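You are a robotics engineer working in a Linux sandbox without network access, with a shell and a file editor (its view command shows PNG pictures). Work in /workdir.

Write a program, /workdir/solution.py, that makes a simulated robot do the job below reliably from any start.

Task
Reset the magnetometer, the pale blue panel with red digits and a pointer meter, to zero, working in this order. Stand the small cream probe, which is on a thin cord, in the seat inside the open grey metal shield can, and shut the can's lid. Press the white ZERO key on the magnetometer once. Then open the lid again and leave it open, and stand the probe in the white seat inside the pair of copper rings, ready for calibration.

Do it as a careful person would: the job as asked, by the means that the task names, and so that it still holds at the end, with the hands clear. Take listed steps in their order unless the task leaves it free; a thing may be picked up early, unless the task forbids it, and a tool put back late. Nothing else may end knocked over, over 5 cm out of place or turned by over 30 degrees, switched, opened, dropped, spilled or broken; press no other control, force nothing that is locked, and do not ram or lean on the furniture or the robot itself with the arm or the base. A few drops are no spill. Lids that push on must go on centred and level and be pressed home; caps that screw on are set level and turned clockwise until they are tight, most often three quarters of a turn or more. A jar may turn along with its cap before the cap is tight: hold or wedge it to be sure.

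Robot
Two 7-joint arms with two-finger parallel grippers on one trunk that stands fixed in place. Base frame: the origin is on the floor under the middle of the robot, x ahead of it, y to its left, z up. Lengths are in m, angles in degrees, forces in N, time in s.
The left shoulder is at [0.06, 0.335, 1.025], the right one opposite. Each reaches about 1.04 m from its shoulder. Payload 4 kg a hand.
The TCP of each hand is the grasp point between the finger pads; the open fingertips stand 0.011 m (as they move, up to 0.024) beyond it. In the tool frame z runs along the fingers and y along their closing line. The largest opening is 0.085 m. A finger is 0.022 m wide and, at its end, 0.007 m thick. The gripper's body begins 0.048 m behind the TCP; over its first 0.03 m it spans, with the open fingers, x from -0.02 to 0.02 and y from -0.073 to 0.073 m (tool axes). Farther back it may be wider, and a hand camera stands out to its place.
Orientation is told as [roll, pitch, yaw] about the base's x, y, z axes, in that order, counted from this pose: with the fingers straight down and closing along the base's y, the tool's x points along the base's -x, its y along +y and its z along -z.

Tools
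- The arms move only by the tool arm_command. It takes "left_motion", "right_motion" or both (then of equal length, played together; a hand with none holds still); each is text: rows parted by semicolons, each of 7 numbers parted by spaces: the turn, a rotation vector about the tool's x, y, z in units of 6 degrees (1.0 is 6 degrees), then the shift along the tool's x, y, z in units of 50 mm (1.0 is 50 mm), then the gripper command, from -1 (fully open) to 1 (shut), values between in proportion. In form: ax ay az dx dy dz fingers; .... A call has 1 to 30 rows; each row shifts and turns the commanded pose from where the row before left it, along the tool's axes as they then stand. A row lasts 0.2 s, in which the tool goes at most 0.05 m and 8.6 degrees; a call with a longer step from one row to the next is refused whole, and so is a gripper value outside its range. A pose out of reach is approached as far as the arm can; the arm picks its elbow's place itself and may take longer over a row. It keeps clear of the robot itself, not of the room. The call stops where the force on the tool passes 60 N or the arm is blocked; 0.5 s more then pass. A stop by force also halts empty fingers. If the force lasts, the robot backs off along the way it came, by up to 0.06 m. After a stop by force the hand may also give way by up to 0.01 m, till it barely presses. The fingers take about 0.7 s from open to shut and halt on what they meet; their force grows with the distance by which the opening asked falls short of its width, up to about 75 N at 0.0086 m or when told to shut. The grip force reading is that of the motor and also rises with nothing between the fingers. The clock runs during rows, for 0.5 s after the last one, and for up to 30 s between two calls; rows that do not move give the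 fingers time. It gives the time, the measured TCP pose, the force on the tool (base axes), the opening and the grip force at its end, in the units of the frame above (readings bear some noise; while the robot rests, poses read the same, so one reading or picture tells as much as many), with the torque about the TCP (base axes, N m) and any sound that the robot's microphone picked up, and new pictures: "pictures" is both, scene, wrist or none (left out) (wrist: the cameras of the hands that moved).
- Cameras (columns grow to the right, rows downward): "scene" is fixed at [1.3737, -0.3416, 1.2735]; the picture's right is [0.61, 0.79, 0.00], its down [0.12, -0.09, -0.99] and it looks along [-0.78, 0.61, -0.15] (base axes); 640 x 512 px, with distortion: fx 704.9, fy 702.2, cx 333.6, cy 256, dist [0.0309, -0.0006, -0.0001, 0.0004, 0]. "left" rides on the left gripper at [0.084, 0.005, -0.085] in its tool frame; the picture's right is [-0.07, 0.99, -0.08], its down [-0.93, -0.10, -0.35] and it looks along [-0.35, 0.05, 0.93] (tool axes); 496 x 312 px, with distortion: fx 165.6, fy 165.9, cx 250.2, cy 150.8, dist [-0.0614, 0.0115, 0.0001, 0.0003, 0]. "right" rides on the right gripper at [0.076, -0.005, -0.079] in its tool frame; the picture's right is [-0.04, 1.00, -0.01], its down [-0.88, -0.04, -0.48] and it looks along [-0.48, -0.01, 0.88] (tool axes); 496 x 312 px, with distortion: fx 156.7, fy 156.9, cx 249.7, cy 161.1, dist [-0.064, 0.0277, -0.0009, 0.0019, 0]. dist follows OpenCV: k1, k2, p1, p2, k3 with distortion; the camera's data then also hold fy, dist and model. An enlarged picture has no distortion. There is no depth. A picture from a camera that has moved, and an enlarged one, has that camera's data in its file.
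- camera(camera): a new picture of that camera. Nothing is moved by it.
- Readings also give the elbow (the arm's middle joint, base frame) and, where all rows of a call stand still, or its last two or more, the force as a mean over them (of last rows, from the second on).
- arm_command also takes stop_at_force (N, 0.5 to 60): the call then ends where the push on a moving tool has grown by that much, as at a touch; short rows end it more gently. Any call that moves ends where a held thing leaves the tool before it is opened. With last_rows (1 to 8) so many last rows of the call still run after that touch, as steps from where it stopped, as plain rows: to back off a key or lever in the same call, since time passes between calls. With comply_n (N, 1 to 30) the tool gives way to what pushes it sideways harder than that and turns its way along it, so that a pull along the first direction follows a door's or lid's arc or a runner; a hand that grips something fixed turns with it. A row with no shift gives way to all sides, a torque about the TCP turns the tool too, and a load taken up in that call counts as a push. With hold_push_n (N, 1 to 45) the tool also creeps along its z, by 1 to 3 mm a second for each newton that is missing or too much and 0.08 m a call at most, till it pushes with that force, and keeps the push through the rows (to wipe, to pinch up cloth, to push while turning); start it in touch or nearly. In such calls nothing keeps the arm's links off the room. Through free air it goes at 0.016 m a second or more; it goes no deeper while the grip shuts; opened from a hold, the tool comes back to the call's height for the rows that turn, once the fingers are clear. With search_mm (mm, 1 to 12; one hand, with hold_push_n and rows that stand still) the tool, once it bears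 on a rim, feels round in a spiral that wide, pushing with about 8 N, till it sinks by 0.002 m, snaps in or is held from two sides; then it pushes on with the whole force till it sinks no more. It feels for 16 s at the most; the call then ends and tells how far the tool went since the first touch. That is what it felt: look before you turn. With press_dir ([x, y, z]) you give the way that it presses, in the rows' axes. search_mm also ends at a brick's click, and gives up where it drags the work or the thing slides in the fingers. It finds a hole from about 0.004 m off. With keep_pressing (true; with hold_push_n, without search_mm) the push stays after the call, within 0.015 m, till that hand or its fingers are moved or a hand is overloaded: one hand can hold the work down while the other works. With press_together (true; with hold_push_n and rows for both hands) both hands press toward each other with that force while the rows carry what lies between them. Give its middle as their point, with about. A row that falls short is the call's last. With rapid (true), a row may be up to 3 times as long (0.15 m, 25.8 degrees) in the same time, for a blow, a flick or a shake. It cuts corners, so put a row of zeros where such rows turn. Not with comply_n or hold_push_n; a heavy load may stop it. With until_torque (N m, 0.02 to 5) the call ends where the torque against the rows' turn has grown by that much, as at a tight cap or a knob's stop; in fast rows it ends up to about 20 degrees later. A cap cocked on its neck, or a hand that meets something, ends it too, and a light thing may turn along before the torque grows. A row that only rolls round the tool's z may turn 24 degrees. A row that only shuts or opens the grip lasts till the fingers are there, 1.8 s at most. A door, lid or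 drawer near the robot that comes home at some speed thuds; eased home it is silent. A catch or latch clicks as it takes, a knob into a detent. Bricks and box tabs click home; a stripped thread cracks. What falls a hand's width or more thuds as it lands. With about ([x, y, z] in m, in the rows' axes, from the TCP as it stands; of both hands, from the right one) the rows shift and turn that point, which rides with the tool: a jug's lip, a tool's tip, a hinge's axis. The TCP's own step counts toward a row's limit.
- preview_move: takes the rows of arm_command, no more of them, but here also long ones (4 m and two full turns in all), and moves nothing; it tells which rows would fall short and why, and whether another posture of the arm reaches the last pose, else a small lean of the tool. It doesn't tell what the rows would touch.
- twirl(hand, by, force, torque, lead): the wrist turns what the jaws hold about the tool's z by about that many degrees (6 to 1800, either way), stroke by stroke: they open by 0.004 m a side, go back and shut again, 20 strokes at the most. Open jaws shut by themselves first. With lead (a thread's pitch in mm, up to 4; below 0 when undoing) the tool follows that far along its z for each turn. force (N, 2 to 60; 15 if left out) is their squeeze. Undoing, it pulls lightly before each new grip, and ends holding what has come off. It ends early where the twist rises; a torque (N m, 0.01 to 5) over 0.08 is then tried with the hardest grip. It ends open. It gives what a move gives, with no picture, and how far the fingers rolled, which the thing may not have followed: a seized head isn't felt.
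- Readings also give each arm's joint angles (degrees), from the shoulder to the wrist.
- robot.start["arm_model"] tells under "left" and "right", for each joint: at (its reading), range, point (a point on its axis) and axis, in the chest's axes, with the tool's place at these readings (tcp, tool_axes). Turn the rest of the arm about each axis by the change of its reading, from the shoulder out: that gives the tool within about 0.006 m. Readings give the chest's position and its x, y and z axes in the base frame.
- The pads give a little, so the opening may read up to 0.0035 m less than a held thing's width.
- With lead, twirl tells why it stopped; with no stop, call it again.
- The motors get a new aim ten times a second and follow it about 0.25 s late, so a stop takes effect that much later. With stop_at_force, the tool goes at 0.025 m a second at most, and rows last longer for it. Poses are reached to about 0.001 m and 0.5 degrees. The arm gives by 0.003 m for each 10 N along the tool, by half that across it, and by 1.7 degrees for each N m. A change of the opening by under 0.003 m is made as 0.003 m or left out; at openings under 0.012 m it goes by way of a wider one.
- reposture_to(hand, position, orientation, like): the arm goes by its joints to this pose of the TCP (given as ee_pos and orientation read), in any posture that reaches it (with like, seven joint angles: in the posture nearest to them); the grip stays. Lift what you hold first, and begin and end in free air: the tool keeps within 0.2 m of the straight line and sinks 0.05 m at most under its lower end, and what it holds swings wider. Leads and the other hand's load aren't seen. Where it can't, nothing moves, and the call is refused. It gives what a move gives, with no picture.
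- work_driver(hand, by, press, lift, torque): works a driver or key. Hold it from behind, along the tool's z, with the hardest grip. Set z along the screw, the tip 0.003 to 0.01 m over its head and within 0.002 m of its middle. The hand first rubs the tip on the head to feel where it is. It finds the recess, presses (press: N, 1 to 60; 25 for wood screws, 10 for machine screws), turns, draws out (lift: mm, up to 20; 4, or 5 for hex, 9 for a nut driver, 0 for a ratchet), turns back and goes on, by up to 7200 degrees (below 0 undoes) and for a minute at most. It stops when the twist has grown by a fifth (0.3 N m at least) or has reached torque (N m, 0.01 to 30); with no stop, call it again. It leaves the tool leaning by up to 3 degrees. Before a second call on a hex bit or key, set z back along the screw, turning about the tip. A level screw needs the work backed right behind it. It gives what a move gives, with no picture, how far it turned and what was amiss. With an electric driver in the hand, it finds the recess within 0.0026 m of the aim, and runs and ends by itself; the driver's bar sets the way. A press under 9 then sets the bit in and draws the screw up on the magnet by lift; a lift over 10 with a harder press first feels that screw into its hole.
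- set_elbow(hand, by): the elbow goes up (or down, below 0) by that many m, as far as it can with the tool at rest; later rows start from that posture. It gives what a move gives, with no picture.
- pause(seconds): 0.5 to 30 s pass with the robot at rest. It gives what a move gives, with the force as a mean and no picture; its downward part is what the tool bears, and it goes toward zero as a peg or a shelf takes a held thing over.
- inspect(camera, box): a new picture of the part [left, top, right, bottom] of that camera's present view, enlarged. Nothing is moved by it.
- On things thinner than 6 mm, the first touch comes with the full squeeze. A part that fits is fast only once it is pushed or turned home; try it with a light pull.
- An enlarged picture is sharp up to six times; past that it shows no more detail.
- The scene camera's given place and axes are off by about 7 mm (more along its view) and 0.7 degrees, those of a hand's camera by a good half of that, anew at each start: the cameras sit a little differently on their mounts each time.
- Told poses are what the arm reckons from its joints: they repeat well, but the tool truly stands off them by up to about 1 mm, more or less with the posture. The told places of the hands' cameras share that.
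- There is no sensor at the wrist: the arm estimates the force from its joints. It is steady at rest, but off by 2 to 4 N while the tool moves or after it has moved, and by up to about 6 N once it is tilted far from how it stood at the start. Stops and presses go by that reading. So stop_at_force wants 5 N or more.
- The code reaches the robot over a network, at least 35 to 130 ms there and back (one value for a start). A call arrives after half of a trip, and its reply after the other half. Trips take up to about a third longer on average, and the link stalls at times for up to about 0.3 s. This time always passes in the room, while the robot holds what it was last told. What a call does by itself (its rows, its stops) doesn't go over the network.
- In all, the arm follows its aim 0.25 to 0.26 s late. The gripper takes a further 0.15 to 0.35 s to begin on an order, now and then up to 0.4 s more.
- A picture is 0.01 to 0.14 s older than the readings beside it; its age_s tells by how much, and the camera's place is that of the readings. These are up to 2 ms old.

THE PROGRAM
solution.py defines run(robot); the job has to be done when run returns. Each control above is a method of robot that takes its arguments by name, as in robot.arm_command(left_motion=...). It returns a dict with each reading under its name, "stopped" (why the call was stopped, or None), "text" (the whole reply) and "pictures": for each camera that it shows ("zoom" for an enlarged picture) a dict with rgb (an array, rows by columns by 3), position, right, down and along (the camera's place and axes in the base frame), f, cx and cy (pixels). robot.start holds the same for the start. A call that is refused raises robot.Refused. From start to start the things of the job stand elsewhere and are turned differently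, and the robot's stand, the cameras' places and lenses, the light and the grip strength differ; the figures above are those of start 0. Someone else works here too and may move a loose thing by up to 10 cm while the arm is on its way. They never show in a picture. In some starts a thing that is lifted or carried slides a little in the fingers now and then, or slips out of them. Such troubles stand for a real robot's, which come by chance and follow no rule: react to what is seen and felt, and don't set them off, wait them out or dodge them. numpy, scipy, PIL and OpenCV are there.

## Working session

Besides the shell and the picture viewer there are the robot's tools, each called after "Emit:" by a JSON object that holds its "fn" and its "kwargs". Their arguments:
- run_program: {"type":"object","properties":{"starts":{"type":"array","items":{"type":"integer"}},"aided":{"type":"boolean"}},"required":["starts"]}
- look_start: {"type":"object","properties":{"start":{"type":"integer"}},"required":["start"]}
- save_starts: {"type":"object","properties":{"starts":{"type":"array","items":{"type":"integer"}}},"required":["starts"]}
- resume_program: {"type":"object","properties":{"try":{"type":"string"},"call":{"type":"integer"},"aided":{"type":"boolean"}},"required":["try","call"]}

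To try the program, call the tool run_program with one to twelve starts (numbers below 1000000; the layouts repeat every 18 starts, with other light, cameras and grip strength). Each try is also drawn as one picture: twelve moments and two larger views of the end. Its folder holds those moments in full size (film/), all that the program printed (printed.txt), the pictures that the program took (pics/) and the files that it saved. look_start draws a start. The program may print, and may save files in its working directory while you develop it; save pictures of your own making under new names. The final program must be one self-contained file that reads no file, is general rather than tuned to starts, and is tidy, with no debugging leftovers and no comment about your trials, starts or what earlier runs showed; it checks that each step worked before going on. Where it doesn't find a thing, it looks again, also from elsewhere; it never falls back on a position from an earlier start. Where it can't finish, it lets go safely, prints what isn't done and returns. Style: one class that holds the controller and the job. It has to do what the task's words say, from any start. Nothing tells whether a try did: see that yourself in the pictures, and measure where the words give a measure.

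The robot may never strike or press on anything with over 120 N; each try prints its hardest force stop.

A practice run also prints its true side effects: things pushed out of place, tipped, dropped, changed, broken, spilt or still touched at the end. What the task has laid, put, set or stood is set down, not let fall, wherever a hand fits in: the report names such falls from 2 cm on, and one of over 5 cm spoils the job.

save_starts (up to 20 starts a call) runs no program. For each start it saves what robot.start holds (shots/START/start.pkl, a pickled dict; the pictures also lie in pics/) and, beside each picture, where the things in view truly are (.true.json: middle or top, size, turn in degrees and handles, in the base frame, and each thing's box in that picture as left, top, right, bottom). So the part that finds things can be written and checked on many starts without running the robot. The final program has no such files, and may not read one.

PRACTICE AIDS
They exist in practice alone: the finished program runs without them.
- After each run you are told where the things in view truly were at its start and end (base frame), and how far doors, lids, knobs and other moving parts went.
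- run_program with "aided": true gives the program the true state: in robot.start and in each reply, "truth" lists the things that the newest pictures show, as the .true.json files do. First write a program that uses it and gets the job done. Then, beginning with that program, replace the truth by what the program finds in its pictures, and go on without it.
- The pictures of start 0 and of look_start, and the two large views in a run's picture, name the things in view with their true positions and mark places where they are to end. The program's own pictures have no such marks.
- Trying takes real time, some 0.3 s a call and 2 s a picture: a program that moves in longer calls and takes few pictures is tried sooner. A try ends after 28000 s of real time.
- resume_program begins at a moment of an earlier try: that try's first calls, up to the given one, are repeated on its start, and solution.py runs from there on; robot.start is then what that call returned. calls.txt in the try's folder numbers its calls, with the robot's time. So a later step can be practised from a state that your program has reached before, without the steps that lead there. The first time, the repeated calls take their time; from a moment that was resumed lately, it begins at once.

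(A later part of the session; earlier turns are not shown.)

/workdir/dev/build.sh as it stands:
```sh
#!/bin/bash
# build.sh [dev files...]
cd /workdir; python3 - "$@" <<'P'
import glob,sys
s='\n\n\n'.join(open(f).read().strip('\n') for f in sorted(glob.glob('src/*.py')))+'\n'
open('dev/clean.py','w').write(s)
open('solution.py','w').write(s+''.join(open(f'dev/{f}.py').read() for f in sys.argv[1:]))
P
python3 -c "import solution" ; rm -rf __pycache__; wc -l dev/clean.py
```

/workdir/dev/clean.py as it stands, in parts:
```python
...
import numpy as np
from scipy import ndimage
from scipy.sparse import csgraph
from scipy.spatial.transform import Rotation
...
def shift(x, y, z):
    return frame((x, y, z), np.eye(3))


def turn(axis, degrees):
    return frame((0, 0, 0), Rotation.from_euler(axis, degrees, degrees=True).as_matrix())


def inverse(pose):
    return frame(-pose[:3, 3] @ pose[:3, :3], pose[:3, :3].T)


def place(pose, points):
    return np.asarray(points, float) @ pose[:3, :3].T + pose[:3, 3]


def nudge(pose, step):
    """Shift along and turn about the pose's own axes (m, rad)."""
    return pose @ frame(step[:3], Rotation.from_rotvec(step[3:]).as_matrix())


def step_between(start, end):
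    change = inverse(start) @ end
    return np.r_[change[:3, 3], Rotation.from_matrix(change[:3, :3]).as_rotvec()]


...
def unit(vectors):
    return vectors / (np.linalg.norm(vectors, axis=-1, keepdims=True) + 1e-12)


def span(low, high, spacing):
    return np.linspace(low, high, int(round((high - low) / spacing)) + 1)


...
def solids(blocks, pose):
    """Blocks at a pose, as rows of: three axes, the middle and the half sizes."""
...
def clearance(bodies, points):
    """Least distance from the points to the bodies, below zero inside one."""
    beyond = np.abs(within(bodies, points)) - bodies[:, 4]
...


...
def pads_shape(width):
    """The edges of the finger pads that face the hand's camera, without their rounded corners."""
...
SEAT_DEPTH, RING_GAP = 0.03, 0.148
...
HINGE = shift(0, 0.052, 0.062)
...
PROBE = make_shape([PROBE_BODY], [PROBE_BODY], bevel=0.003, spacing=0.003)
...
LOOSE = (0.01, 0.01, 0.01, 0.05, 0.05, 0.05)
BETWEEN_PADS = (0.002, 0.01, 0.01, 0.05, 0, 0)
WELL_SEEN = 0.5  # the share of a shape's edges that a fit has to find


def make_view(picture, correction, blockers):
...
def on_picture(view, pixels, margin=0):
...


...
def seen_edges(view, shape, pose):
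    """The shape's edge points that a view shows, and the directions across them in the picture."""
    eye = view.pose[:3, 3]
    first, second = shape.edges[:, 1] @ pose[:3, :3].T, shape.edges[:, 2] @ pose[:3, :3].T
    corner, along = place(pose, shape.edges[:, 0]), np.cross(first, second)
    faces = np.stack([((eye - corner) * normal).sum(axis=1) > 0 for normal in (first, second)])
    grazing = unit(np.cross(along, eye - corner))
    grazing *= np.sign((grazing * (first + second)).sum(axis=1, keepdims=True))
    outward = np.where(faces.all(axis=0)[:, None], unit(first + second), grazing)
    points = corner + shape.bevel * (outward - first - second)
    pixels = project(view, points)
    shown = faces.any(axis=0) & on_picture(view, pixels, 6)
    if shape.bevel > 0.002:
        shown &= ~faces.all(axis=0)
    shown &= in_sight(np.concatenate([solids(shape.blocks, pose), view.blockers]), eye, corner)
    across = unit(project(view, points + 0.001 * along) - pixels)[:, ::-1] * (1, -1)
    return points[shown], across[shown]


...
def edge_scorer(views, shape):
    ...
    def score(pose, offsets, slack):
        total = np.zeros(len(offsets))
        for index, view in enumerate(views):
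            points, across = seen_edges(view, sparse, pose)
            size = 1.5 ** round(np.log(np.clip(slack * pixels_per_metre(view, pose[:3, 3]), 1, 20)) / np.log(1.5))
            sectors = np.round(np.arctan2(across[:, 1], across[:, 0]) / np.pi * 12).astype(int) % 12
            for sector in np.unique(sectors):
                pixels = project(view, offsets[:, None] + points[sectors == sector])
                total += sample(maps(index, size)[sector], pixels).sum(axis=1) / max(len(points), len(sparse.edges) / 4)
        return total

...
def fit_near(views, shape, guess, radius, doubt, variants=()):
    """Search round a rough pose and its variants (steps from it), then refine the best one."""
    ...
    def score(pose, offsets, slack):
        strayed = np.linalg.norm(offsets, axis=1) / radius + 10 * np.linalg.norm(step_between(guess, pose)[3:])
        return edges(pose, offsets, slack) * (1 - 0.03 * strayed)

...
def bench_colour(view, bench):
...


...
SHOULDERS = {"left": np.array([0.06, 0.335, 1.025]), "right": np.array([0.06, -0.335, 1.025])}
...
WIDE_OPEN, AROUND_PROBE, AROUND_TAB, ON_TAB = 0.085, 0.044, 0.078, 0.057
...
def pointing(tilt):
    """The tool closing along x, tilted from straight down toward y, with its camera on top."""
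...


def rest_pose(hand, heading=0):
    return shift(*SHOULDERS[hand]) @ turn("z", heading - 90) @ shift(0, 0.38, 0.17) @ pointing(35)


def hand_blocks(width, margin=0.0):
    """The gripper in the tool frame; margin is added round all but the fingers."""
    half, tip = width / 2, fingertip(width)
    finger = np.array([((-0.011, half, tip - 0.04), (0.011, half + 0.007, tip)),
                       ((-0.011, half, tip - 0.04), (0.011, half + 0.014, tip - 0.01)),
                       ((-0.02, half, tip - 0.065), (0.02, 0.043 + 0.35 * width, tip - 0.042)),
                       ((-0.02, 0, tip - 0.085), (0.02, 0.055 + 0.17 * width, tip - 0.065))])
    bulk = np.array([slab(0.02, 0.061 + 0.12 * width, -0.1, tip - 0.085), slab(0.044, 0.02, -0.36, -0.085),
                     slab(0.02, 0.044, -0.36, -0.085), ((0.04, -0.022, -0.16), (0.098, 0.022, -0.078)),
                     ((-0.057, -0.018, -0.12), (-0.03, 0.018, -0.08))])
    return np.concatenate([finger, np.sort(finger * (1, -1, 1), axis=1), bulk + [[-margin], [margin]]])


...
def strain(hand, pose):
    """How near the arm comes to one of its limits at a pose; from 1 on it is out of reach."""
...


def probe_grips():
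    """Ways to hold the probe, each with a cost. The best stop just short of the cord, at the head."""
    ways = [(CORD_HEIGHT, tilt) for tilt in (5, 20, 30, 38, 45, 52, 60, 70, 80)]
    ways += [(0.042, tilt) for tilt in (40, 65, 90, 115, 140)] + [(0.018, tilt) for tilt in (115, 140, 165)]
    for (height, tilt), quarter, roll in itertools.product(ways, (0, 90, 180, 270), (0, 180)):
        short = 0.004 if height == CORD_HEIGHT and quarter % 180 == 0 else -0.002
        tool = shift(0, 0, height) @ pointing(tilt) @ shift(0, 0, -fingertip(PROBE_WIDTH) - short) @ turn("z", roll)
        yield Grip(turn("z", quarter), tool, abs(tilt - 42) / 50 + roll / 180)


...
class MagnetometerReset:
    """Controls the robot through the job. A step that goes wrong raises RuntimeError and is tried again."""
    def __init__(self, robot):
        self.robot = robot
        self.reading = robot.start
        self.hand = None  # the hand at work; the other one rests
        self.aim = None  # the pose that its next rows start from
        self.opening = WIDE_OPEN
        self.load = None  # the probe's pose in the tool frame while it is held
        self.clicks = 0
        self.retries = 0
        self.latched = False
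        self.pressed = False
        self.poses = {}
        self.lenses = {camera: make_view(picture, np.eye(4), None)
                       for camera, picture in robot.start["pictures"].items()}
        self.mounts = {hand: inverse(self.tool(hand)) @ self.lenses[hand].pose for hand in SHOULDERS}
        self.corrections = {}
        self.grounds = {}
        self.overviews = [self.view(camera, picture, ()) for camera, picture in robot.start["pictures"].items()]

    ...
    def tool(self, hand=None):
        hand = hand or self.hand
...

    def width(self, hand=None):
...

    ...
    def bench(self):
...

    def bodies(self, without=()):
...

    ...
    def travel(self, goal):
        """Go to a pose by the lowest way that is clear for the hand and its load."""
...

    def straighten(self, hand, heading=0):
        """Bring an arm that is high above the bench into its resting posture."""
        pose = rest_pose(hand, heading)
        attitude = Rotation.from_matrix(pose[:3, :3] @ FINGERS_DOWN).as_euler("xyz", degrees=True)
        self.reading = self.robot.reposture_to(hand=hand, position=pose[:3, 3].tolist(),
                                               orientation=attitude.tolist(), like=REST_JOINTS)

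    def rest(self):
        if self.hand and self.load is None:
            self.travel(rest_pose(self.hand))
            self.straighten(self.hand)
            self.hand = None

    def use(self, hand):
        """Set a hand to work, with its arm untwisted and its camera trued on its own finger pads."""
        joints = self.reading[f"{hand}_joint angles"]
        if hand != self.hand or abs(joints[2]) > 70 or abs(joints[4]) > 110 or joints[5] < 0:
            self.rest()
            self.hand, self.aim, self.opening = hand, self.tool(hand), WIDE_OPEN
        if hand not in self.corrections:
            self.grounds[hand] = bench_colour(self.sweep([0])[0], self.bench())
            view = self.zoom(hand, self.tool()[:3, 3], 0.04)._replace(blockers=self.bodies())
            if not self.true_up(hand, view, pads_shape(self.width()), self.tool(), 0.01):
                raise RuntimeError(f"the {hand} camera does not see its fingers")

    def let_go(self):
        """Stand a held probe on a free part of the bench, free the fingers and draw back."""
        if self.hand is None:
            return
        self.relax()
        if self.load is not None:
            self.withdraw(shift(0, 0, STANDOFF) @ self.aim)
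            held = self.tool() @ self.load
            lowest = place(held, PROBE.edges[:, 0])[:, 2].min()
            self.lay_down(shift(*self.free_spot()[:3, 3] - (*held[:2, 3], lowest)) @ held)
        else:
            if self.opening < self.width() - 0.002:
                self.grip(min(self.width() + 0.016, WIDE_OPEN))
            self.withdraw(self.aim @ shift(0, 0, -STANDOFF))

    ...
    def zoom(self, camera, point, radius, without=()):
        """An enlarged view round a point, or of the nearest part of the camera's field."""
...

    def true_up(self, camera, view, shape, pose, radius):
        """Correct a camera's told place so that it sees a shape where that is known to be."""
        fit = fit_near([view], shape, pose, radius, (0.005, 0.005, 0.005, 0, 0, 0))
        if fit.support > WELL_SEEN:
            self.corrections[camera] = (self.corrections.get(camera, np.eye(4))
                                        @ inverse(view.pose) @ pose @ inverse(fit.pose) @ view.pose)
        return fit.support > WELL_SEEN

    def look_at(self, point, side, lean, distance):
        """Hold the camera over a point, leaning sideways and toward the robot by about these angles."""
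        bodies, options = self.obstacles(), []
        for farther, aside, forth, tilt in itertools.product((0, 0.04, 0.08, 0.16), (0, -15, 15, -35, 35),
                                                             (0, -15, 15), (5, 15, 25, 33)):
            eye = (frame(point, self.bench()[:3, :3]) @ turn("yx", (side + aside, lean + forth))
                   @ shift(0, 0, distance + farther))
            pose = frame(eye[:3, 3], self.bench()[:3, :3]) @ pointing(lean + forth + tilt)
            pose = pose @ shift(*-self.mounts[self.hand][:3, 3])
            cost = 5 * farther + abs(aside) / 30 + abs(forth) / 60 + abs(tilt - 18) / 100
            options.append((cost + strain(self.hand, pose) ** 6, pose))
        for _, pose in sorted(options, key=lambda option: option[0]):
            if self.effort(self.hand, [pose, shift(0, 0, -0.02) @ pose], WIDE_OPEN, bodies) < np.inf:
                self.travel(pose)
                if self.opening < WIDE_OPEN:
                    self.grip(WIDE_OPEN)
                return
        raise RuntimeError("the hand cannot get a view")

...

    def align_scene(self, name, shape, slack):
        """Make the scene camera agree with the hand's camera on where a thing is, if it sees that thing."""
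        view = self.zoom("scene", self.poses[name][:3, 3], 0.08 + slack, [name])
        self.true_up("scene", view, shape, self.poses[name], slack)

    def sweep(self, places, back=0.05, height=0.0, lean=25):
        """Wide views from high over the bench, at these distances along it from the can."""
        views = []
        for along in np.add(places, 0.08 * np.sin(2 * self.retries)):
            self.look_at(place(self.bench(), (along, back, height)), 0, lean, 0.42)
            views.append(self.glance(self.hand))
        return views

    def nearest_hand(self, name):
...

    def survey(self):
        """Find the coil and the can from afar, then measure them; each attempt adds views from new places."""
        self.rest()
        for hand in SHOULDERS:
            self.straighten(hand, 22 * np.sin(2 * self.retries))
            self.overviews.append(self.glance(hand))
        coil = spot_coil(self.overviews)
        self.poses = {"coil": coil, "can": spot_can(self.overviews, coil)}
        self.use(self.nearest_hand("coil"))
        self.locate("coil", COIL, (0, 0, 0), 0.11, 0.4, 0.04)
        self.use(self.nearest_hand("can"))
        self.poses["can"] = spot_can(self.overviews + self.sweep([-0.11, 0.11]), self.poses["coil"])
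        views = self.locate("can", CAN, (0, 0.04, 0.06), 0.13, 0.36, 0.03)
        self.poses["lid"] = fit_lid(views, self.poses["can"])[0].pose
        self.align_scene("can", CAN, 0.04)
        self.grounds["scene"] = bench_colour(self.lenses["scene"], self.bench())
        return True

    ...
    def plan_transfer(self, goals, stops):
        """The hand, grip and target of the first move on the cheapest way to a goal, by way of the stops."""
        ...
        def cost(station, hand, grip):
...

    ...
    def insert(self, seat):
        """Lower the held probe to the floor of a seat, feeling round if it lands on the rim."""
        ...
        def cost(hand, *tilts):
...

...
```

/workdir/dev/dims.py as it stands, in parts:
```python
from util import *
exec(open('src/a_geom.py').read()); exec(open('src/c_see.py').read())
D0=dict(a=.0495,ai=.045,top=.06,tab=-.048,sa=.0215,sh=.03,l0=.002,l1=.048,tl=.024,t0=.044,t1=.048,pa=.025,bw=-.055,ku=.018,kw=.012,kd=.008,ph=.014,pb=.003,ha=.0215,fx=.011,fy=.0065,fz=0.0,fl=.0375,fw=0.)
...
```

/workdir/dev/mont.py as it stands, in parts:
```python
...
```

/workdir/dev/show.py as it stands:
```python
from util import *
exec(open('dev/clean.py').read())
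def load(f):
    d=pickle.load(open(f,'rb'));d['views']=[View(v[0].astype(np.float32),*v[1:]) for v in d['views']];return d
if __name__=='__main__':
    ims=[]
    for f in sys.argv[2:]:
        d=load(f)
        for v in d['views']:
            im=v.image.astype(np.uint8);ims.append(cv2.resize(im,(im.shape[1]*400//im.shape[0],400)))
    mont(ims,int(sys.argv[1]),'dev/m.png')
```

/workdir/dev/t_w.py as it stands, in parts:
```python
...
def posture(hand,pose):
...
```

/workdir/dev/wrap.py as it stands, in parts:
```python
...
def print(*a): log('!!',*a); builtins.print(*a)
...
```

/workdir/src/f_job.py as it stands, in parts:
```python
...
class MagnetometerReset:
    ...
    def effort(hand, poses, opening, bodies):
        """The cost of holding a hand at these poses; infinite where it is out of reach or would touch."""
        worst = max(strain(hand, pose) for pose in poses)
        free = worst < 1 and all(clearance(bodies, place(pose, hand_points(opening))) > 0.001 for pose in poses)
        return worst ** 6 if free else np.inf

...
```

View /workdir/runs/015_start17/film.png

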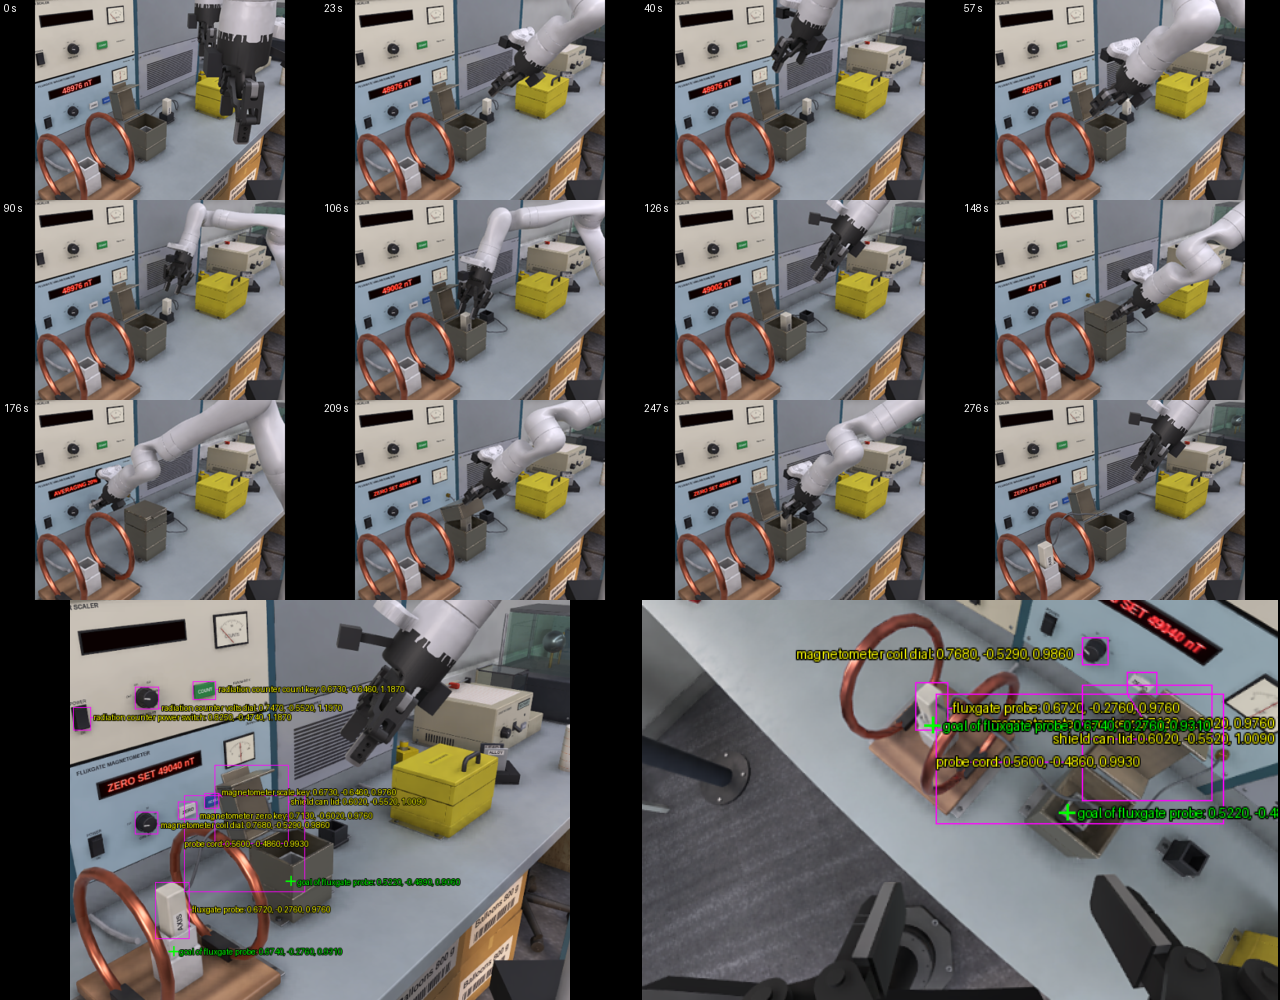

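```bash
cd /workdir && cat > dev/ed.py <<'E'
def sub(f,a,b):
    import glob
    f=glob.glob(f'/workdir/src/{f}*')[0]
    s=open(f).read(); assert s.count(a)==1,(f,a,s.count(a)); open(f,'w').write(s.replace(a,b))
def cut(f,a,b,new):
    import glob
    f=glob.glob(f'/workdir/src/{f}*')[0]
    s=open(f).read(); assert s.count(a)==1,(f,a,s.count(a)); i=s.index(a);j=s.index(b,i+1) if b else len(s); open(f,'w').write(s[:i]+new+s[j:])
E
python3 - <<'E'
import sys;sys.path.insert(0,'dev')
from ed import *
sub('a','from scipy import ndimage\n','from scipy import ndimage, optimize\n')
sub('c','''BETWEEN_PADS = (0.002, 0.01, 0.01, 0.05, 0, 0)
''','''BETWEEN_PADS = (0.002, 0.01, 0.01, 0.05, 0, 0)
UNTURNED = (0.005, 0.005, 0.005, 0, 0, 0)
SCENE_MOUNT = (0.007, 0.007, 0.012, 0.012, 0.012, 0.012)
''')
open('src/c_see.py','a').write('''

def calibrate(camera, sightings):
    """The least change of a camera's pose by which each ray (in its axes) meets its known point."""
    def misses(step):
        back = inverse(nudge(camera, step * SCENE_MOUNT))
        return np.concatenate([step, *((unit(place(back, point)) - unit(ray)) / 0.0005 for ray, point in sightings)])

    return nudge(np.eye(4), optimize.least_squares(misses, np.zeros(6)).x * SCENE_MOUNT)
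''')
cut('e','def rest_pose','def hand_blocks','''def rest_pose(hand, camera):
    """Where a hand waits: high over the bench, and higher still if it would be in that camera's way."""
    axis = place(camera, np.outer(span(0, 1, 0.02), (0, 0, 1)))
    poses = [shift(*SHOULDERS[hand]) @ turn("z", -90) @ shift(0, ahead, up) @ pointing(tilt)
             for ahead, up, tilt in ((0.38, 0.17, 35), (0.43, 0.36, 55))]
    return max(poses, key=lambda pose: min(clearance(solids(hand_blocks(WIDE_OPEN), pose), axis), 0.07))


''')
sub('e','''    """Ways to hold the probe, each with a cost. The best stop just short of the cord, at the head."""''',
'''    """Ways to hold the probe, each with a cost. The best stop just short of the cord and show the camera its foot."""''')
sub('e','abs(tilt - 42) / 50 + roll / 180','abs(tilt - 57) / 80 + 0.4 * (25 < tilt < 50) + roll / 180')
sub('f','''        self.corrections = {}
''','''        self.rest_poses = {hand: rest_pose(hand, self.lenses["scene"].pose) for hand in SHOULDERS}
        self.corrections = {}
        self.sightings = {}
''')
sub('f','''    def straighten(self, hand, heading=0):
        """Bring an arm that is high above the bench into its resting posture."""
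        pose = rest_pose(hand, heading)
''','''    def straighten(self, hand, aside=0.0):
        """Bring an arm that is high above the bench into its resting posture."""
        pose = shift(0, aside, 0) @ self.rest_poses[hand]
''')
sub('f','self.travel(rest_pose(self.hand))','self.travel(self.rest_poses[self.hand])')
sub('f','self.straighten(hand, 22 * np.sin(2 * self.retries))','self.straighten(hand, 0.13 * np.sin(2 * self.retries))')
cut('f','''            self.grounds[hand] = bench_colour''','    def let_go','''            self.true_up()

''')
cut('f','    def true_up(self, camera','    def look_at','''    def true_up(self):
        """Correct the told place of the hand's camera so that it sees the finger pads where they are."""
        self.grounds[self.hand] = bench_colour(self.sweep([0])[0], self.bench())
        view = self.zoom(self.hand, self.tool()[:3, 3], 0.04)._replace(blockers=self.bodies())
        fit = fit_near([view], pads_shape(self.width()), self.tool(), 0.01, UNTURNED)
        if fit.support < WELL_SEEN:
            raise RuntimeError(f"the {self.hand} camera does not see its fingers")
        self.corrections[self.hand] = inverse(view.pose) @ self.tool() @ inverse(fit.pose) @ view.pose

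''')
cut('f','    def align_scene','    def sweep','''    def align_scene(self, name, shape, slack):
        """Make the scene camera agree with the hand's camera on where a seat is, if it sees that seat."""
        rim = place(self.poses[name], (0, 0, SEAT_DEPTH))
        view = self.zoom("scene", rim, 0.08 + slack, [name])
        fit = fit_near([view], shape, self.poses[name], slack, UNTURNED)
        if fit.support > WELL_SEEN:
            self.sightings[name] = place(inverse(view.pose) @ fit.pose, (0, 0, SEAT_DEPTH)), rim
            self.corrections["scene"] = calibrate(self.lenses["scene"].pose, self.sightings.values())

''')
E
dev/build.sh wrap; cat > dev/t_rest.py <<'E'
from util import *
exec(open('dev/clean.py').read())
for s in sorted(int(x) for x in os.listdir('shots')):
    st=pickle.load(open(f'shots/{s}/start.pkl','rb'));T={}
    for f in glob.glob(f'shots/{s}/pics/*.true.json'): T.update({t['name']:t for t in json.load(open(f))['things']})
    M=bench(T,True)
    class R: start=st
    J=MagnetometerReset(R);eye=J.lenses['scene'].pose[:3,3]
    S=np.linspace(eye,place(M,[(0,0,.05),(0,0,.14),(-.26,-.03,.07),(-.26,-.03,.16),(.21,.08,0)]),100)
    c=[min(clearance(solids(hand_blocks(.085),J.rest_poses[h]),S[:,i]) for i in range(5)) for h in SHOULDERS]
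    if min(c)<.12 or any(J.rest_poses[h][2,3]>1.3 for h in SHOULDERS): print(s,[J.rest_poses[h][2,3].round(2).item() for h in SHOULDERS],np.array(c))
    if s<18:
        J.poses=dict(can=M,coil=M@shift(-.26,-.03,.025),lid=M@HINGE@turn('x',-105),magnetometer=M@shift(-.045,.215,.07),holder=M@shift(.21,.08,-.042),probe=M@shift(.21,.08,-.042));J.hand=J.nearest_hand('can')
        sh=lambda r: r and (r[0][0],np.degrees(step_between(np.eye(4),r[1].quarter)[5]).round().item(),np.degrees(np.arccos(-r[1].tool[2,2])).round().item(),round(r[1].cost,2),np.degrees(step_between(M,r[2])[5]).round().item(),[round(strain(r[0],p@r[1].quarter@r[1].tool),2).item() for p in (J.poses['probe'],r[2])])
        a=sh(J.plan_transfer([M],[]));J.poses['probe']=M;b=sh(J.plan_transfer([J.poses['coil']@turn('z',q) for q in (0,90,180,270)],[]))
        print('   plan',s,J.hand[0],a,b)
E
python3 dev/t_rest.py
```

```text
1195 dev/clean.py
   plan 0 l ('l', 0.0, 52.0, 0.06, 0.0, [0.69, 0.82]) ('l', 0.0, 20.0, 0.46, 0.0, [0.31, 0.41])
1 [1.19, 1.19] [0.1  0.52]
   plan 1 l ('l', 0.0, 52.0, 0.06, 0.0, [0.7, 0.85]) ('l', 0.0, 20.0, 0.46, 0.0, [0.3, 0.4])
2 [1.19, 1.19] [0.11 0.5 ]
   plan 2 l ('l', 0.0, 52.0, 0.06, 0.0, [0.65, 0.78]) ('l', 0.0, 20.0, 0.46, 0.0, [0.29, 0.39])
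   plan 3 r ('r', 0.0, 20.0, 0.46, 0.0, [0.54, 0.59]) ('l', 0.0, 45.0, 0.55, 0.0, [0.48, 0.86])
4 [1.19, 1.19] [0.11 0.64]
   plan 4 l ('l', 0.0, 52.0, 0.06, 0.0, [0.71, 0.86]) ('l', 0.0, 20.0, 0.46, 0.0, [0.34, 0.47])
   plan 5 r ('r', 0.0, 38.0, 0.64, 0.0, [0.71, 0.43]) ('l', 0.0, 38.0, 0.64, 0.0, [0.52, 0.71])
6 [1.38, 1.19] [0.1  0.39]
   plan 6 l ('r', 0.0, 38.0, 0.64, 0.0, [0.68, 0.46]) ('l', 0.0, 38.0, 0.64, 0.0, [0.49, 0.7])
   plan 7 r ('r', 0.0, 20.0, 0.46, 0.0, [0.52, 0.5]) ('r', 0.0, 45.0, 0.55, 0.0, [0.68, 0.65])
   plan 8 l ('l', 0.0, 52.0, 0.06, 0.0, [0.66, 0.79]) ('l', 0.0, 20.0, 0.46, 0.0, [0.29, 0.4])
   plan 9 r ('r', 0.0, 38.0, 0.64, 0.0, [0.63, 0.48]) ('l', 0.0, 45.0, 0.55, 0.0, [0.5, 0.83])
10 [1.38, 1.19] [0.1  0.39]
   plan 10 l ('l', 0.0, 70.0, 0.16, 0.0, [0.84, 0.99]) ('l', 0.0, 38.0, 0.64, 0.0, [0.39, 0.72])
   plan 11 r ('r', 0.0, 38.0, 0.64, 0.0, [0.74, 0.49]) ('l', 0.0, 45.0, 0.55, 0.0, [0.47, 0.81])
12 [1.38, 1.19] [0.15 0.46]
   plan 12 l ('l', 0.0, 52.0, 0.06, 0.0, [0.7, 0.83]) ('l', 0.0, 20.0, 0.46, 0.0, [0.32, 0.41])
13 [1.19, 1.19] [0.11 0.62]
   plan 13 l ('l', 0.0, 52.0, 0.06, 0.0, [0.69, 0.81]) ('l', 0.0, 20.0, 0.46, 0.0, [0.32, 0.43])
14 [1.19, 1.19] [0.07 0.39]
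   plan 14 l ('l', 0.0, 52.0, 0.06, 0.0, [0.68, 0.78]) ('l', 0.0, 20.0, 0.46, 0.0, [0.31, 0.43])
15 [1.19, 1.19] [0.08 0.39]
   plan 15 l ('l', 0.0, 52.0, 0.06, 0.0, [0.71, 0.85]) ('l', 0.0, 20.0, 0.46, 0.0, [0.32, 0.42])
16 [1.19, 1.19] [0.09 0.61]
   plan 16 l ('l', 0.0, 52.0, 0.06, 0.0, [0.74, 0.94]) ('l', 0.0, 20.0, 0.46, 0.0, [0.34, 0.49])
17 [1.19, 1.38] [0.07 0.21]
   plan 17 r ('r', 0.0, 20.0, 0.46, 0.0, [0.45, 0.31]) ('r', 0.0, 20.0, 0.46, 90.0, [0.31, 0.51])
18 [1.19, 1.19] [0.06 0.48]
20 [1.19, 1.19] [0.1  0.38]
21 [1.19, 1.19] [0.3  0.11]
22 [1.19, 1.19] [0.1 0.6]
24 [1.19, 1.38] [0.26 0.2 ]
25 [1.19, 1.38] [0.29 0.21]
26 [1.19, 1.19] [0.11 0.5 ]
30 [1.19, 1.19] [0.07 0.45]
31 [1.19, 1.19] [0.08 0.51]
32 [1.19, 1.19] [0.06 0.45]
34 [1.19, 1.19] [0.09 0.54]
53 [1.19, 1.19] [0.61 0.06]
```

```bash
cd /workdir && python3 - <<'E'
import sys;sys.path.insert(0,'dev')
from ed import *
sub('e','abs(tilt - 57) / 80 + 0.4 * (25 < tilt < 50) + roll / 180','abs(tilt - 55) / 60 + roll / 180')
sub('f','return worst ** 6 if free else np.inf','return 3 * worst ** 10 if free else np.inf')
sub('c','+ 10 * np.linalg.norm(step_between(guess, pose)[3:])','+ 40 * np.linalg.norm(step_between(guess, pose)[3:])')
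E
dev/build.sh wrap; python3 dev/t_rest.py | grep plan
cat > dev/t_probe.py <<'E'
from show import *
for f in sorted(sum((glob.glob(d+'/*_PROBE.pkl') for d in sys.argv[1:]),[])):
    d=load(f);B=inverse(d['bench']);t=d['truth'].get('fluxgate probe')
    if not t: continue
    c=place(B,t['centre']);e=lambda p:'%s %s'%(np.round((place(B@p,(0,0,.045))-c)*1000,1),np.round(np.degrees((B@p)[:2,2]),1))
    r=fit_near(d['views'],PROBE,d['guess'],*d['args'])
    print(f[5:-10],'tilt',t['tilt'],'guess',e(d['guess']),'old',e(d['pose']),'new',e(r.pose),'%.2f'%r.support,[len(seen_edges(v,PROBE,r.pose)[0]) for v in d['views']])
E
python3 dev/t_probe.py runs/015_start9 runs/015_start17;python3 dev/t_probe.py runs/015_start6 | head -3
```

```text
1195 dev/clean.py
   plan 0 l ('l', 0.0, 45.0, 0.17, 0.0, [0.6, 0.66]) ('l', 0.0, 30.0, 0.42, 0.0, [0.46, 0.63])
   plan 1 l ('l', 0.0, 45.0, 0.17, 0.0, [0.6, 0.68]) ('l', 0.0, 30.0, 0.42, 0.0, [0.49, 0.62])
   plan 2 l ('l', 0.0, 52.0, 0.05, 0.0, [0.65, 0.78]) ('l', 0.0, 30.0, 0.42, 0.0, [0.39, 0.59])
   plan 3 r ('r', 0.0, 30.0, 0.42, 0.0, [0.53, 0.36]) ('l', 0.0, 45.0, 0.17, 0.0, [0.48, 0.86])
   plan 4 l ('l', 0.0, 45.0, 0.17, 0.0, [0.62, 0.73]) ('l', 0.0, 30.0, 0.42, 0.0, [0.42, 0.69])
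   plan 5 r ('r', 0.0, 38.0, 0.28, 0.0, [0.71, 0.43]) ('l', 0.0, 38.0, 0.28, 0.0, [0.52, 0.71])
   plan 6 l ('r', 0.0, 38.0, 0.28, 0.0, [0.68, 0.46]) ('l', 0.0, 38.0, 0.28, 0.0, [0.49, 0.7])
   plan 7 r ('r', 0.0, 30.0, 0.42, 0.0, [0.56, 0.37]) ('r', 0.0, 45.0, 0.17, 0.0, [0.68, 0.65])
   plan 8 l ('l', 0.0, 45.0, 0.17, 0.0, [0.57, 0.64]) ('l', 0.0, 30.0, 0.42, 0.0, [0.41, 0.59])
   plan 9 r ('r', 0.0, 38.0, 0.28, 0.0, [0.63, 0.48]) ('l', 0.0, 45.0, 0.17, 0.0, [0.5, 0.83])
   plan 10 l ('r', 0.0, 38.0, 0.28, 0.0, [0.67, 0.47]) ('l', 0.0, 38.0, 0.28, 0.0, [0.39, 0.72])
   plan 11 r ('r', 0.0, 38.0, 0.28, 0.0, [0.74, 0.49]) ('l', 0.0, 45.0, 0.17, 0.0, [0.47, 0.81])
   plan 12 l ('l', 0.0, 45.0, 0.17, 0.0, [0.6, 0.68]) ('l', 0.0, 30.0, 0.42, 0.0, [0.47, 0.62])
   plan 13 l ('l', 0.0, 45.0, 0.17, 0.0, [0.6, 0.67]) ('l', 0.0, 30.0, 0.42, 0.0, [0.43, 0.63])
   plan 14 l ('l', 0.0, 45.0, 0.17, 0.0, [0.59, 0.64]) ('l', 0.0, 30.0, 0.42, 0.0, [0.41, 0.63])
   plan 15 l ('l', 0.0, 45.0, 0.17, 0.0, [0.61, 0.71]) ('l', 0.0, 30.0, 0.42, 0.0, [0.48, 0.63])
   plan 16 l ('l', 0.0, 38.0, 0.28, 0.0, [0.54, 0.66]) ('l', 0.0, 30.0, 0.42, 0.0, [0.5, 0.72])
   plan 17 r ('r', 90.0, 30.0, 0.42, 0.0, [0.71, 0.61]) ('r', 0.0, 45.0, 0.17, 0.0, [0.68, 0.58])
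015_start17/051 tilt 0 guess [ 1.4 -1.9  0.7] [-0.2 -0.5] old [ 1.1 -0.7  2.2] [-0.7 -0.2] new [ 1.1 -0.7  2.2] [-0.7 -0.2] 0.91 [32, 58]
015_start17/057 tilt 1 guess [1.9 0.5 3.1] [0.2 0.1] old [-0.2 -2.4  2.1] [0.5 0.1] new [-0.2 -2.4  2.1] [0.5 0.1] 0.69 [83, 79]
015_start17/064 tilt 0 guess [-0.8 -1.8  0.1] [-0.  0.] old [ 2.  -1.2 -0.6] [-0.7  2. ] new [ 2.1 -1.2 -0.6] [-0.6  2. ] 0.93 [88, 53]
015_start17/145 tilt 0 guess [ 2.  -1.2 -0.6] [-0.7  2. ] old [ 0.8 -4.6  5. ] [-0.4  0.5] new [ 0.8 -4.6  5. ] [-0.4  0.5] 0.80 [32, 47]
015_start17/151 tilt 1 guess [ 0.2 -5.   5.7] [-0.  -0.1] old [ 1.5 -1.1 -0.8] [-0. -1.] new [ 1.5 -1.1 -0.8] [-0. -1.] 0.92 [32, 66]
015_start17/158 tilt 0 guess [ 0.  -0.1  0.2] [-0.  0.] old [ 0.1 -2.5  1.5] [-0.3  0.2] new [ 0.1 -2.5  1.5] [-0.3  0.2] 0.90 [88, 45]
015_start9/066 tilt 0 guess [-1.4  1.6 -0.1] [-0.5 -4. ] old [-0.6  1.3 -0.4] [-0.8  0.1] new [-0.6  1.3 -0.4] [-0.8  0.1] 0.79 [64, 57]
015_start9/072 tilt 1 guess [ 0.2  0.3 -0.4] [-0.2 -0. ] old [ 0.3 -0.6  1.1] [-0.2 -0.3] new [ 0.3 -0.6  1.1] [-0.2 -0.3] 0.87 [32, 75]
015_start9/079 tilt 0 guess [-0.5  0.3 -0.6] [0. 0.] old [-1.3 -0.3 -0.5] [0.2 0.6] new [-1.3 -0.3 -0.5] [0.2 0.6] 0.94 [88, 54]
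015_start9/169 tilt 0 guess [-1.3 -0.3 -0.5] [0.2 0.6] old [-0.6  1.1 -2.3] [-0.1  2. ] new [-0.6  1.1 -2.3] [-0.1  2. ] 0.90 [79, 52]
015_start9/175 tilt 2 guess [ 0.1  1.4 -2.7] [0.1 0.1] old [-0.6 -0.  -1.2] [ 0.1 -1.6] new [-0.6 -0.  -1.2] [ 0.1 -1.6] 0.95 [32, 64]
015_start9/182 tilt 0 guess [-1.6  0.3 -1.7] [-0.  0.] old [-0.1 -0.3 -1.6] [0.  0.6] new [-0.1 -0.3 -1.6] [0.  0.6] 0.88 [83, 60]
015_start6/056 tilt 0 guess [ 1.2  1.3 -1. ] [-0.5 -1.5] old [ 0.  -0.1 -0.5] [-0.3  0.2] new [ 0.  -0.1 -0.2] [-0.3  0. ] 1.00 [73, 0]
015_start6/062 tilt 0 guess [ 0.4 -0.3 -0.5] [-0.3 -0.1] old [0.1 5.1 0.6] [-0.3 -7.7] new [0.1 5.1 0.6] [-0.3 -7.7] 0.94 [88, 4]
015_start6/067 tilt 8 guess [ 0.3  5.5 -0.5] [0.1 0. ] old [ 0.3  5.4 -0.6] [ 0.1 -0.1] new [ 0.3  5.4 -0.6] [ 0.1 -0.1] 0.95 [88, 3]
```

```bash
cd /workdir && python3 - <<'E'
import sys;sys.path.insert(0,'dev')
from ed import *
sub('c','''    shown = faces.any(axis=0) & on_picture(view, pixels, 6)
''','''    end_on = np.abs((along * unit(eye - corner)).sum(axis=1)) > 0.975
    shown = faces.any(axis=0) & ~end_on & on_picture(view, pixels, 6)
''')
sub('c','len(sparse.edges) / 4','len(sparse.edges) / 6')
E
dev/build.sh wrap; python3 dev/t_probe.py runs/015_start9 runs/015_start17 runs/011_start4| sed 's/guess.*old/old/';python3 dev/t_probe.py runs/015_start6 | sed 's/guess.*old/old/'
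```

```text
1196 dev/clean.py
011_start4/043 tilt 0 old [-0.6 -1.4  1.3] [-0.2  0.5] new [-0.8 -1.   1.2] [0.1 0.5] 0.86 [32, 64]
011_start4/049 tilt 1 old [-0.9 -0.6  0.7] [ 0.2 -1.1] new [-0.9 -0.6  0.7] [ 0.2 -1.1] 0.84 [32, 68]
011_start4/056 tilt 0 old [-1.  -1.3  0.7] [ 0.3 -0.2] new [-1.5 -1.8  0.5] [0.9 0.7] 0.92 [32, 48]
011_start4/133 tilt 0 old [-0.7 -0.3  1.9] [0.1 0.8] new [-0.7 -0.3  1.9] [0.1 0.8] 0.80 [32, 50]
011_start4/139 tilt 1 old [-0.5 -1.7  0.8] [ 0.  -0.7] new [-0.6 -1.6  0.8] [ 0.  -0.6] 0.96 [32, 65]
011_start4/146 tilt 0 old [-1.9 -1.6  0.2] [-0.4 -0.4] new [-2.  -1.6  0.2] [-0.2 -0.1] 0.84 [32, 59]
015_start17/051 tilt 0 old [ 1.1 -0.7  2.2] [-0.7 -0.2] new [ 1.1 -0.7  2.2] [-0.7  0. ] 0.86 [32, 58]
015_start17/057 tilt 1 old [-0.2 -2.4  2.1] [0.5 0.1] new [ 1.8 -0.2  0.3] [0.4 0.1] 0.91 [32, 79]
015_start17/064 tilt 0 old [ 2.  -1.2 -0.6] [-0.7  2. ] new [ 1.2 -1.8 -0.2] [-0.1  1. ] 0.87 [32, 52]
015_start17/145 tilt 0 old [ 0.8 -4.6  5. ] [-0.4  0.5] new [ 1.3 -4.1  9.2] [-0.5  0.8] 0.80 [32, 48]
015_start17/151 tilt 1 old [ 1.5 -1.1 -0.8] [-0. -1.] new [ 1.5 -1.1 -0.8] [-0. -1.] 0.92 [32, 66]
015_start17/158 tilt 0 old [ 0.1 -2.5  1.5] [-0.3  0.2] new [ 0.4 -2.1  1.1] [-0.5  0.5] 0.95 [32, 45]
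015_start9/066 tilt 0 old [-0.6  1.3 -0.4] [-0.8  0.1] new [-1.4  1.5 -0.6] [ 0.2 -0.2] 0.88 [24, 58]
015_start9/072 tilt 1 old [ 0.3 -0.6  1.1] [-0.2 -0.3] new [ 0.2 -0.7  1.1] [-0.2 -0.3] 0.87 [32, 75]
015_start9/079 tilt 0 old [-1.3 -0.3 -0.5] [0.2 0.6] new [-1.2 -0.2 -0.5] [0.2 0.7] 0.95 [32, 54]
015_start9/169 tilt 0 old [-0.6  1.1 -2.3] [-0.1  2. ] new [-0.5  2.1 -2.3] [-0.1  0.8] 0.87 [29, 52]
015_start9/175 tilt 2 old [-0.6 -0.  -1.2] [ 0.1 -1.6] new [-0.9 -0.  -1.3] [ 0.1 -1.6] 0.93 [32, 64]
015_start9/182 tilt 0 old [-0.1 -0.3 -1.6] [0.  0.6] new [ 0.1 -0.2 -1.5] [-0.3  0.3] 0.91 [32, 59]
015_start6/056 tilt 0 old [ 0.  -0.1 -0.5] [-0.3  0.2] new [ 0.1 -0.1  1.4] [-0.5 -0.7] 0.93 [24, 0]
015_start6/062 tilt 0 old [0.1 5.1 0.6] [-0.3 -7.7] new [-0.1 -0.3  0.5] [-0.3 -0.1] 0.87 [32, 4]
015_start6/067 tilt 8 old [ 0.3  5.4 -0.6] [ 0.1 -0.1] new [ 0.3  5.3 -1.2] [ 0.1 -0.3] 0.93 [32, 3]
015_start6/072 tilt 8 old [-0.4  5.7 -0.4] [-0.2  0.1] new [-0.6  5.6 -0.4] [-0.2  0.2] 0.76 [27, 3]
015_start6/078 tilt 10 old [-0.4  6.3 -1.6] [-0.   0.9] new [-0.3  6.1 -1.8] [-0.   0.7] 0.93 [32, 3]
015_start6/083 tilt 9 old [-0.1  5.9 -0.7] [-0.1  0.2] new [-0.1  5.7 -1.4] [-0.1  0.1] 0.90 [32, 3]
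015_start6/088 tilt 9 old [-0.5  5.8 -1.2] [-0.1  0.6] new [-0.4  5.5 -1.6] [-0.1  0.4] 0.92 [32, 4]
015_start6/093 tilt 10 old [-0.5  4.8 -1.5] [-0.2  3. ] new [-0.3  6.2 -1.8] [-0.2  0.6] 0.89 [32, 3]
015_start6/099 tilt 11 old [-0.9  4.7 -5.5] [0.1 3. ] new [-1.1  5.2 -9.7] [0.1 0.9] 0.88 [32, 0]
015_start6/105 tilt 11 old [ 0.1  7.6 -1.5] [-0.3  0.7] new [ 0.2  7.3 -2.6] [-0.3  0.5] 0.95 [32, 2]
015_start6/111 tilt 12 old [-0.7  7.7 -1.8] [-0.1  0.3] new [-0.7  7.5 -2.2] [-0.1  0. ] 0.96 [32, 4]
015_start6/117 tilt 13 old [-0.7  8.3  2.2] [-0.3  0.6] new [-0.6  7.7 -1.8] [-0.3 -0.2] 0.90 [32, 4]
015_start6/122 tilt 13 old [ 0.1  8.2 -2. ] [ 0.1 -0.2] new [ 0.2  7.8 -1.9] [ 0.1 -0.6] 0.94 [32, 3]
015_start6/127 tilt 13 old [-0.2  6.9 -1.9] [-0.1  1.5] new [-2.1  4.   2.7] [-0.1 -5.5] 0.90 [25, 0]
015_start6/133 tilt 14 old [-2.5 10.2  0.9] [0.1 0.3] new [-0.6  8.9 -2. ] [ 0.1 -1.3] 0.84 [32, 5]
015_start6/141 tilt 14 old [-0.6  6.2 -8.1] [-0.   2.6] new [-0.6  7.  -8.1] [-0.   1.5] 0.88 [32, 0]
015_start6/169 tilt 0 old [1.3 0.6 0.5] [-0.2 -0.3] new [1.9 0.9 0.2] [-1.1 -0.6] 0.84 [46, 88]
015_start6/175 tilt 0 old [ 0.8 -0.6  0.7] [-0.1  0.1] new [ 0.2 -1.2  1.3] [-0.1  0.6] 0.92 [32, 68]
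015_start6/182 tilt 0 old [ 1.3 -0.3  0.5] [-0.1 -0.5] new [ 1.7 -0.3  0.4] [-0.7 -0.4] 0.96 [41, 46]
015_start6/264 tilt 0 old [1.2 0.  1.4] [-0.2  0.6] new [0.3 0.  1.4] [1.  0.6] 0.84 [32, 48]
015_start6/270 tilt 1 old [  0.4  -2.6 -13.1] [-0.3  2.3] new [ 1.1 -0.3  0.7] [-0.3 -0.1] 0.87 [32, 49]
015_start6/277 tilt 0 old [ 0.7 -1.   0.9] [0.  0.1] new [ 0.6 -1.3  1.3] [0.1 0.2] 0.86 [32, 29]
```

```bash
cd /workdir && python3 - <<'E'
import sys;sys.path.insert(0,'dev')
from ed import *
sub('c','+ 40 * np.linalg.norm(step_between(guess, pose)[3:])','+ 10 * np.linalg.norm(step_between(guess, pose)[3:])')
sub('c','(1 - 0.03 * strayed)','(1 - 0.09 * strayed)')
E
dev/build.sh wrap
```

```text
1196 dev/clean.py
```

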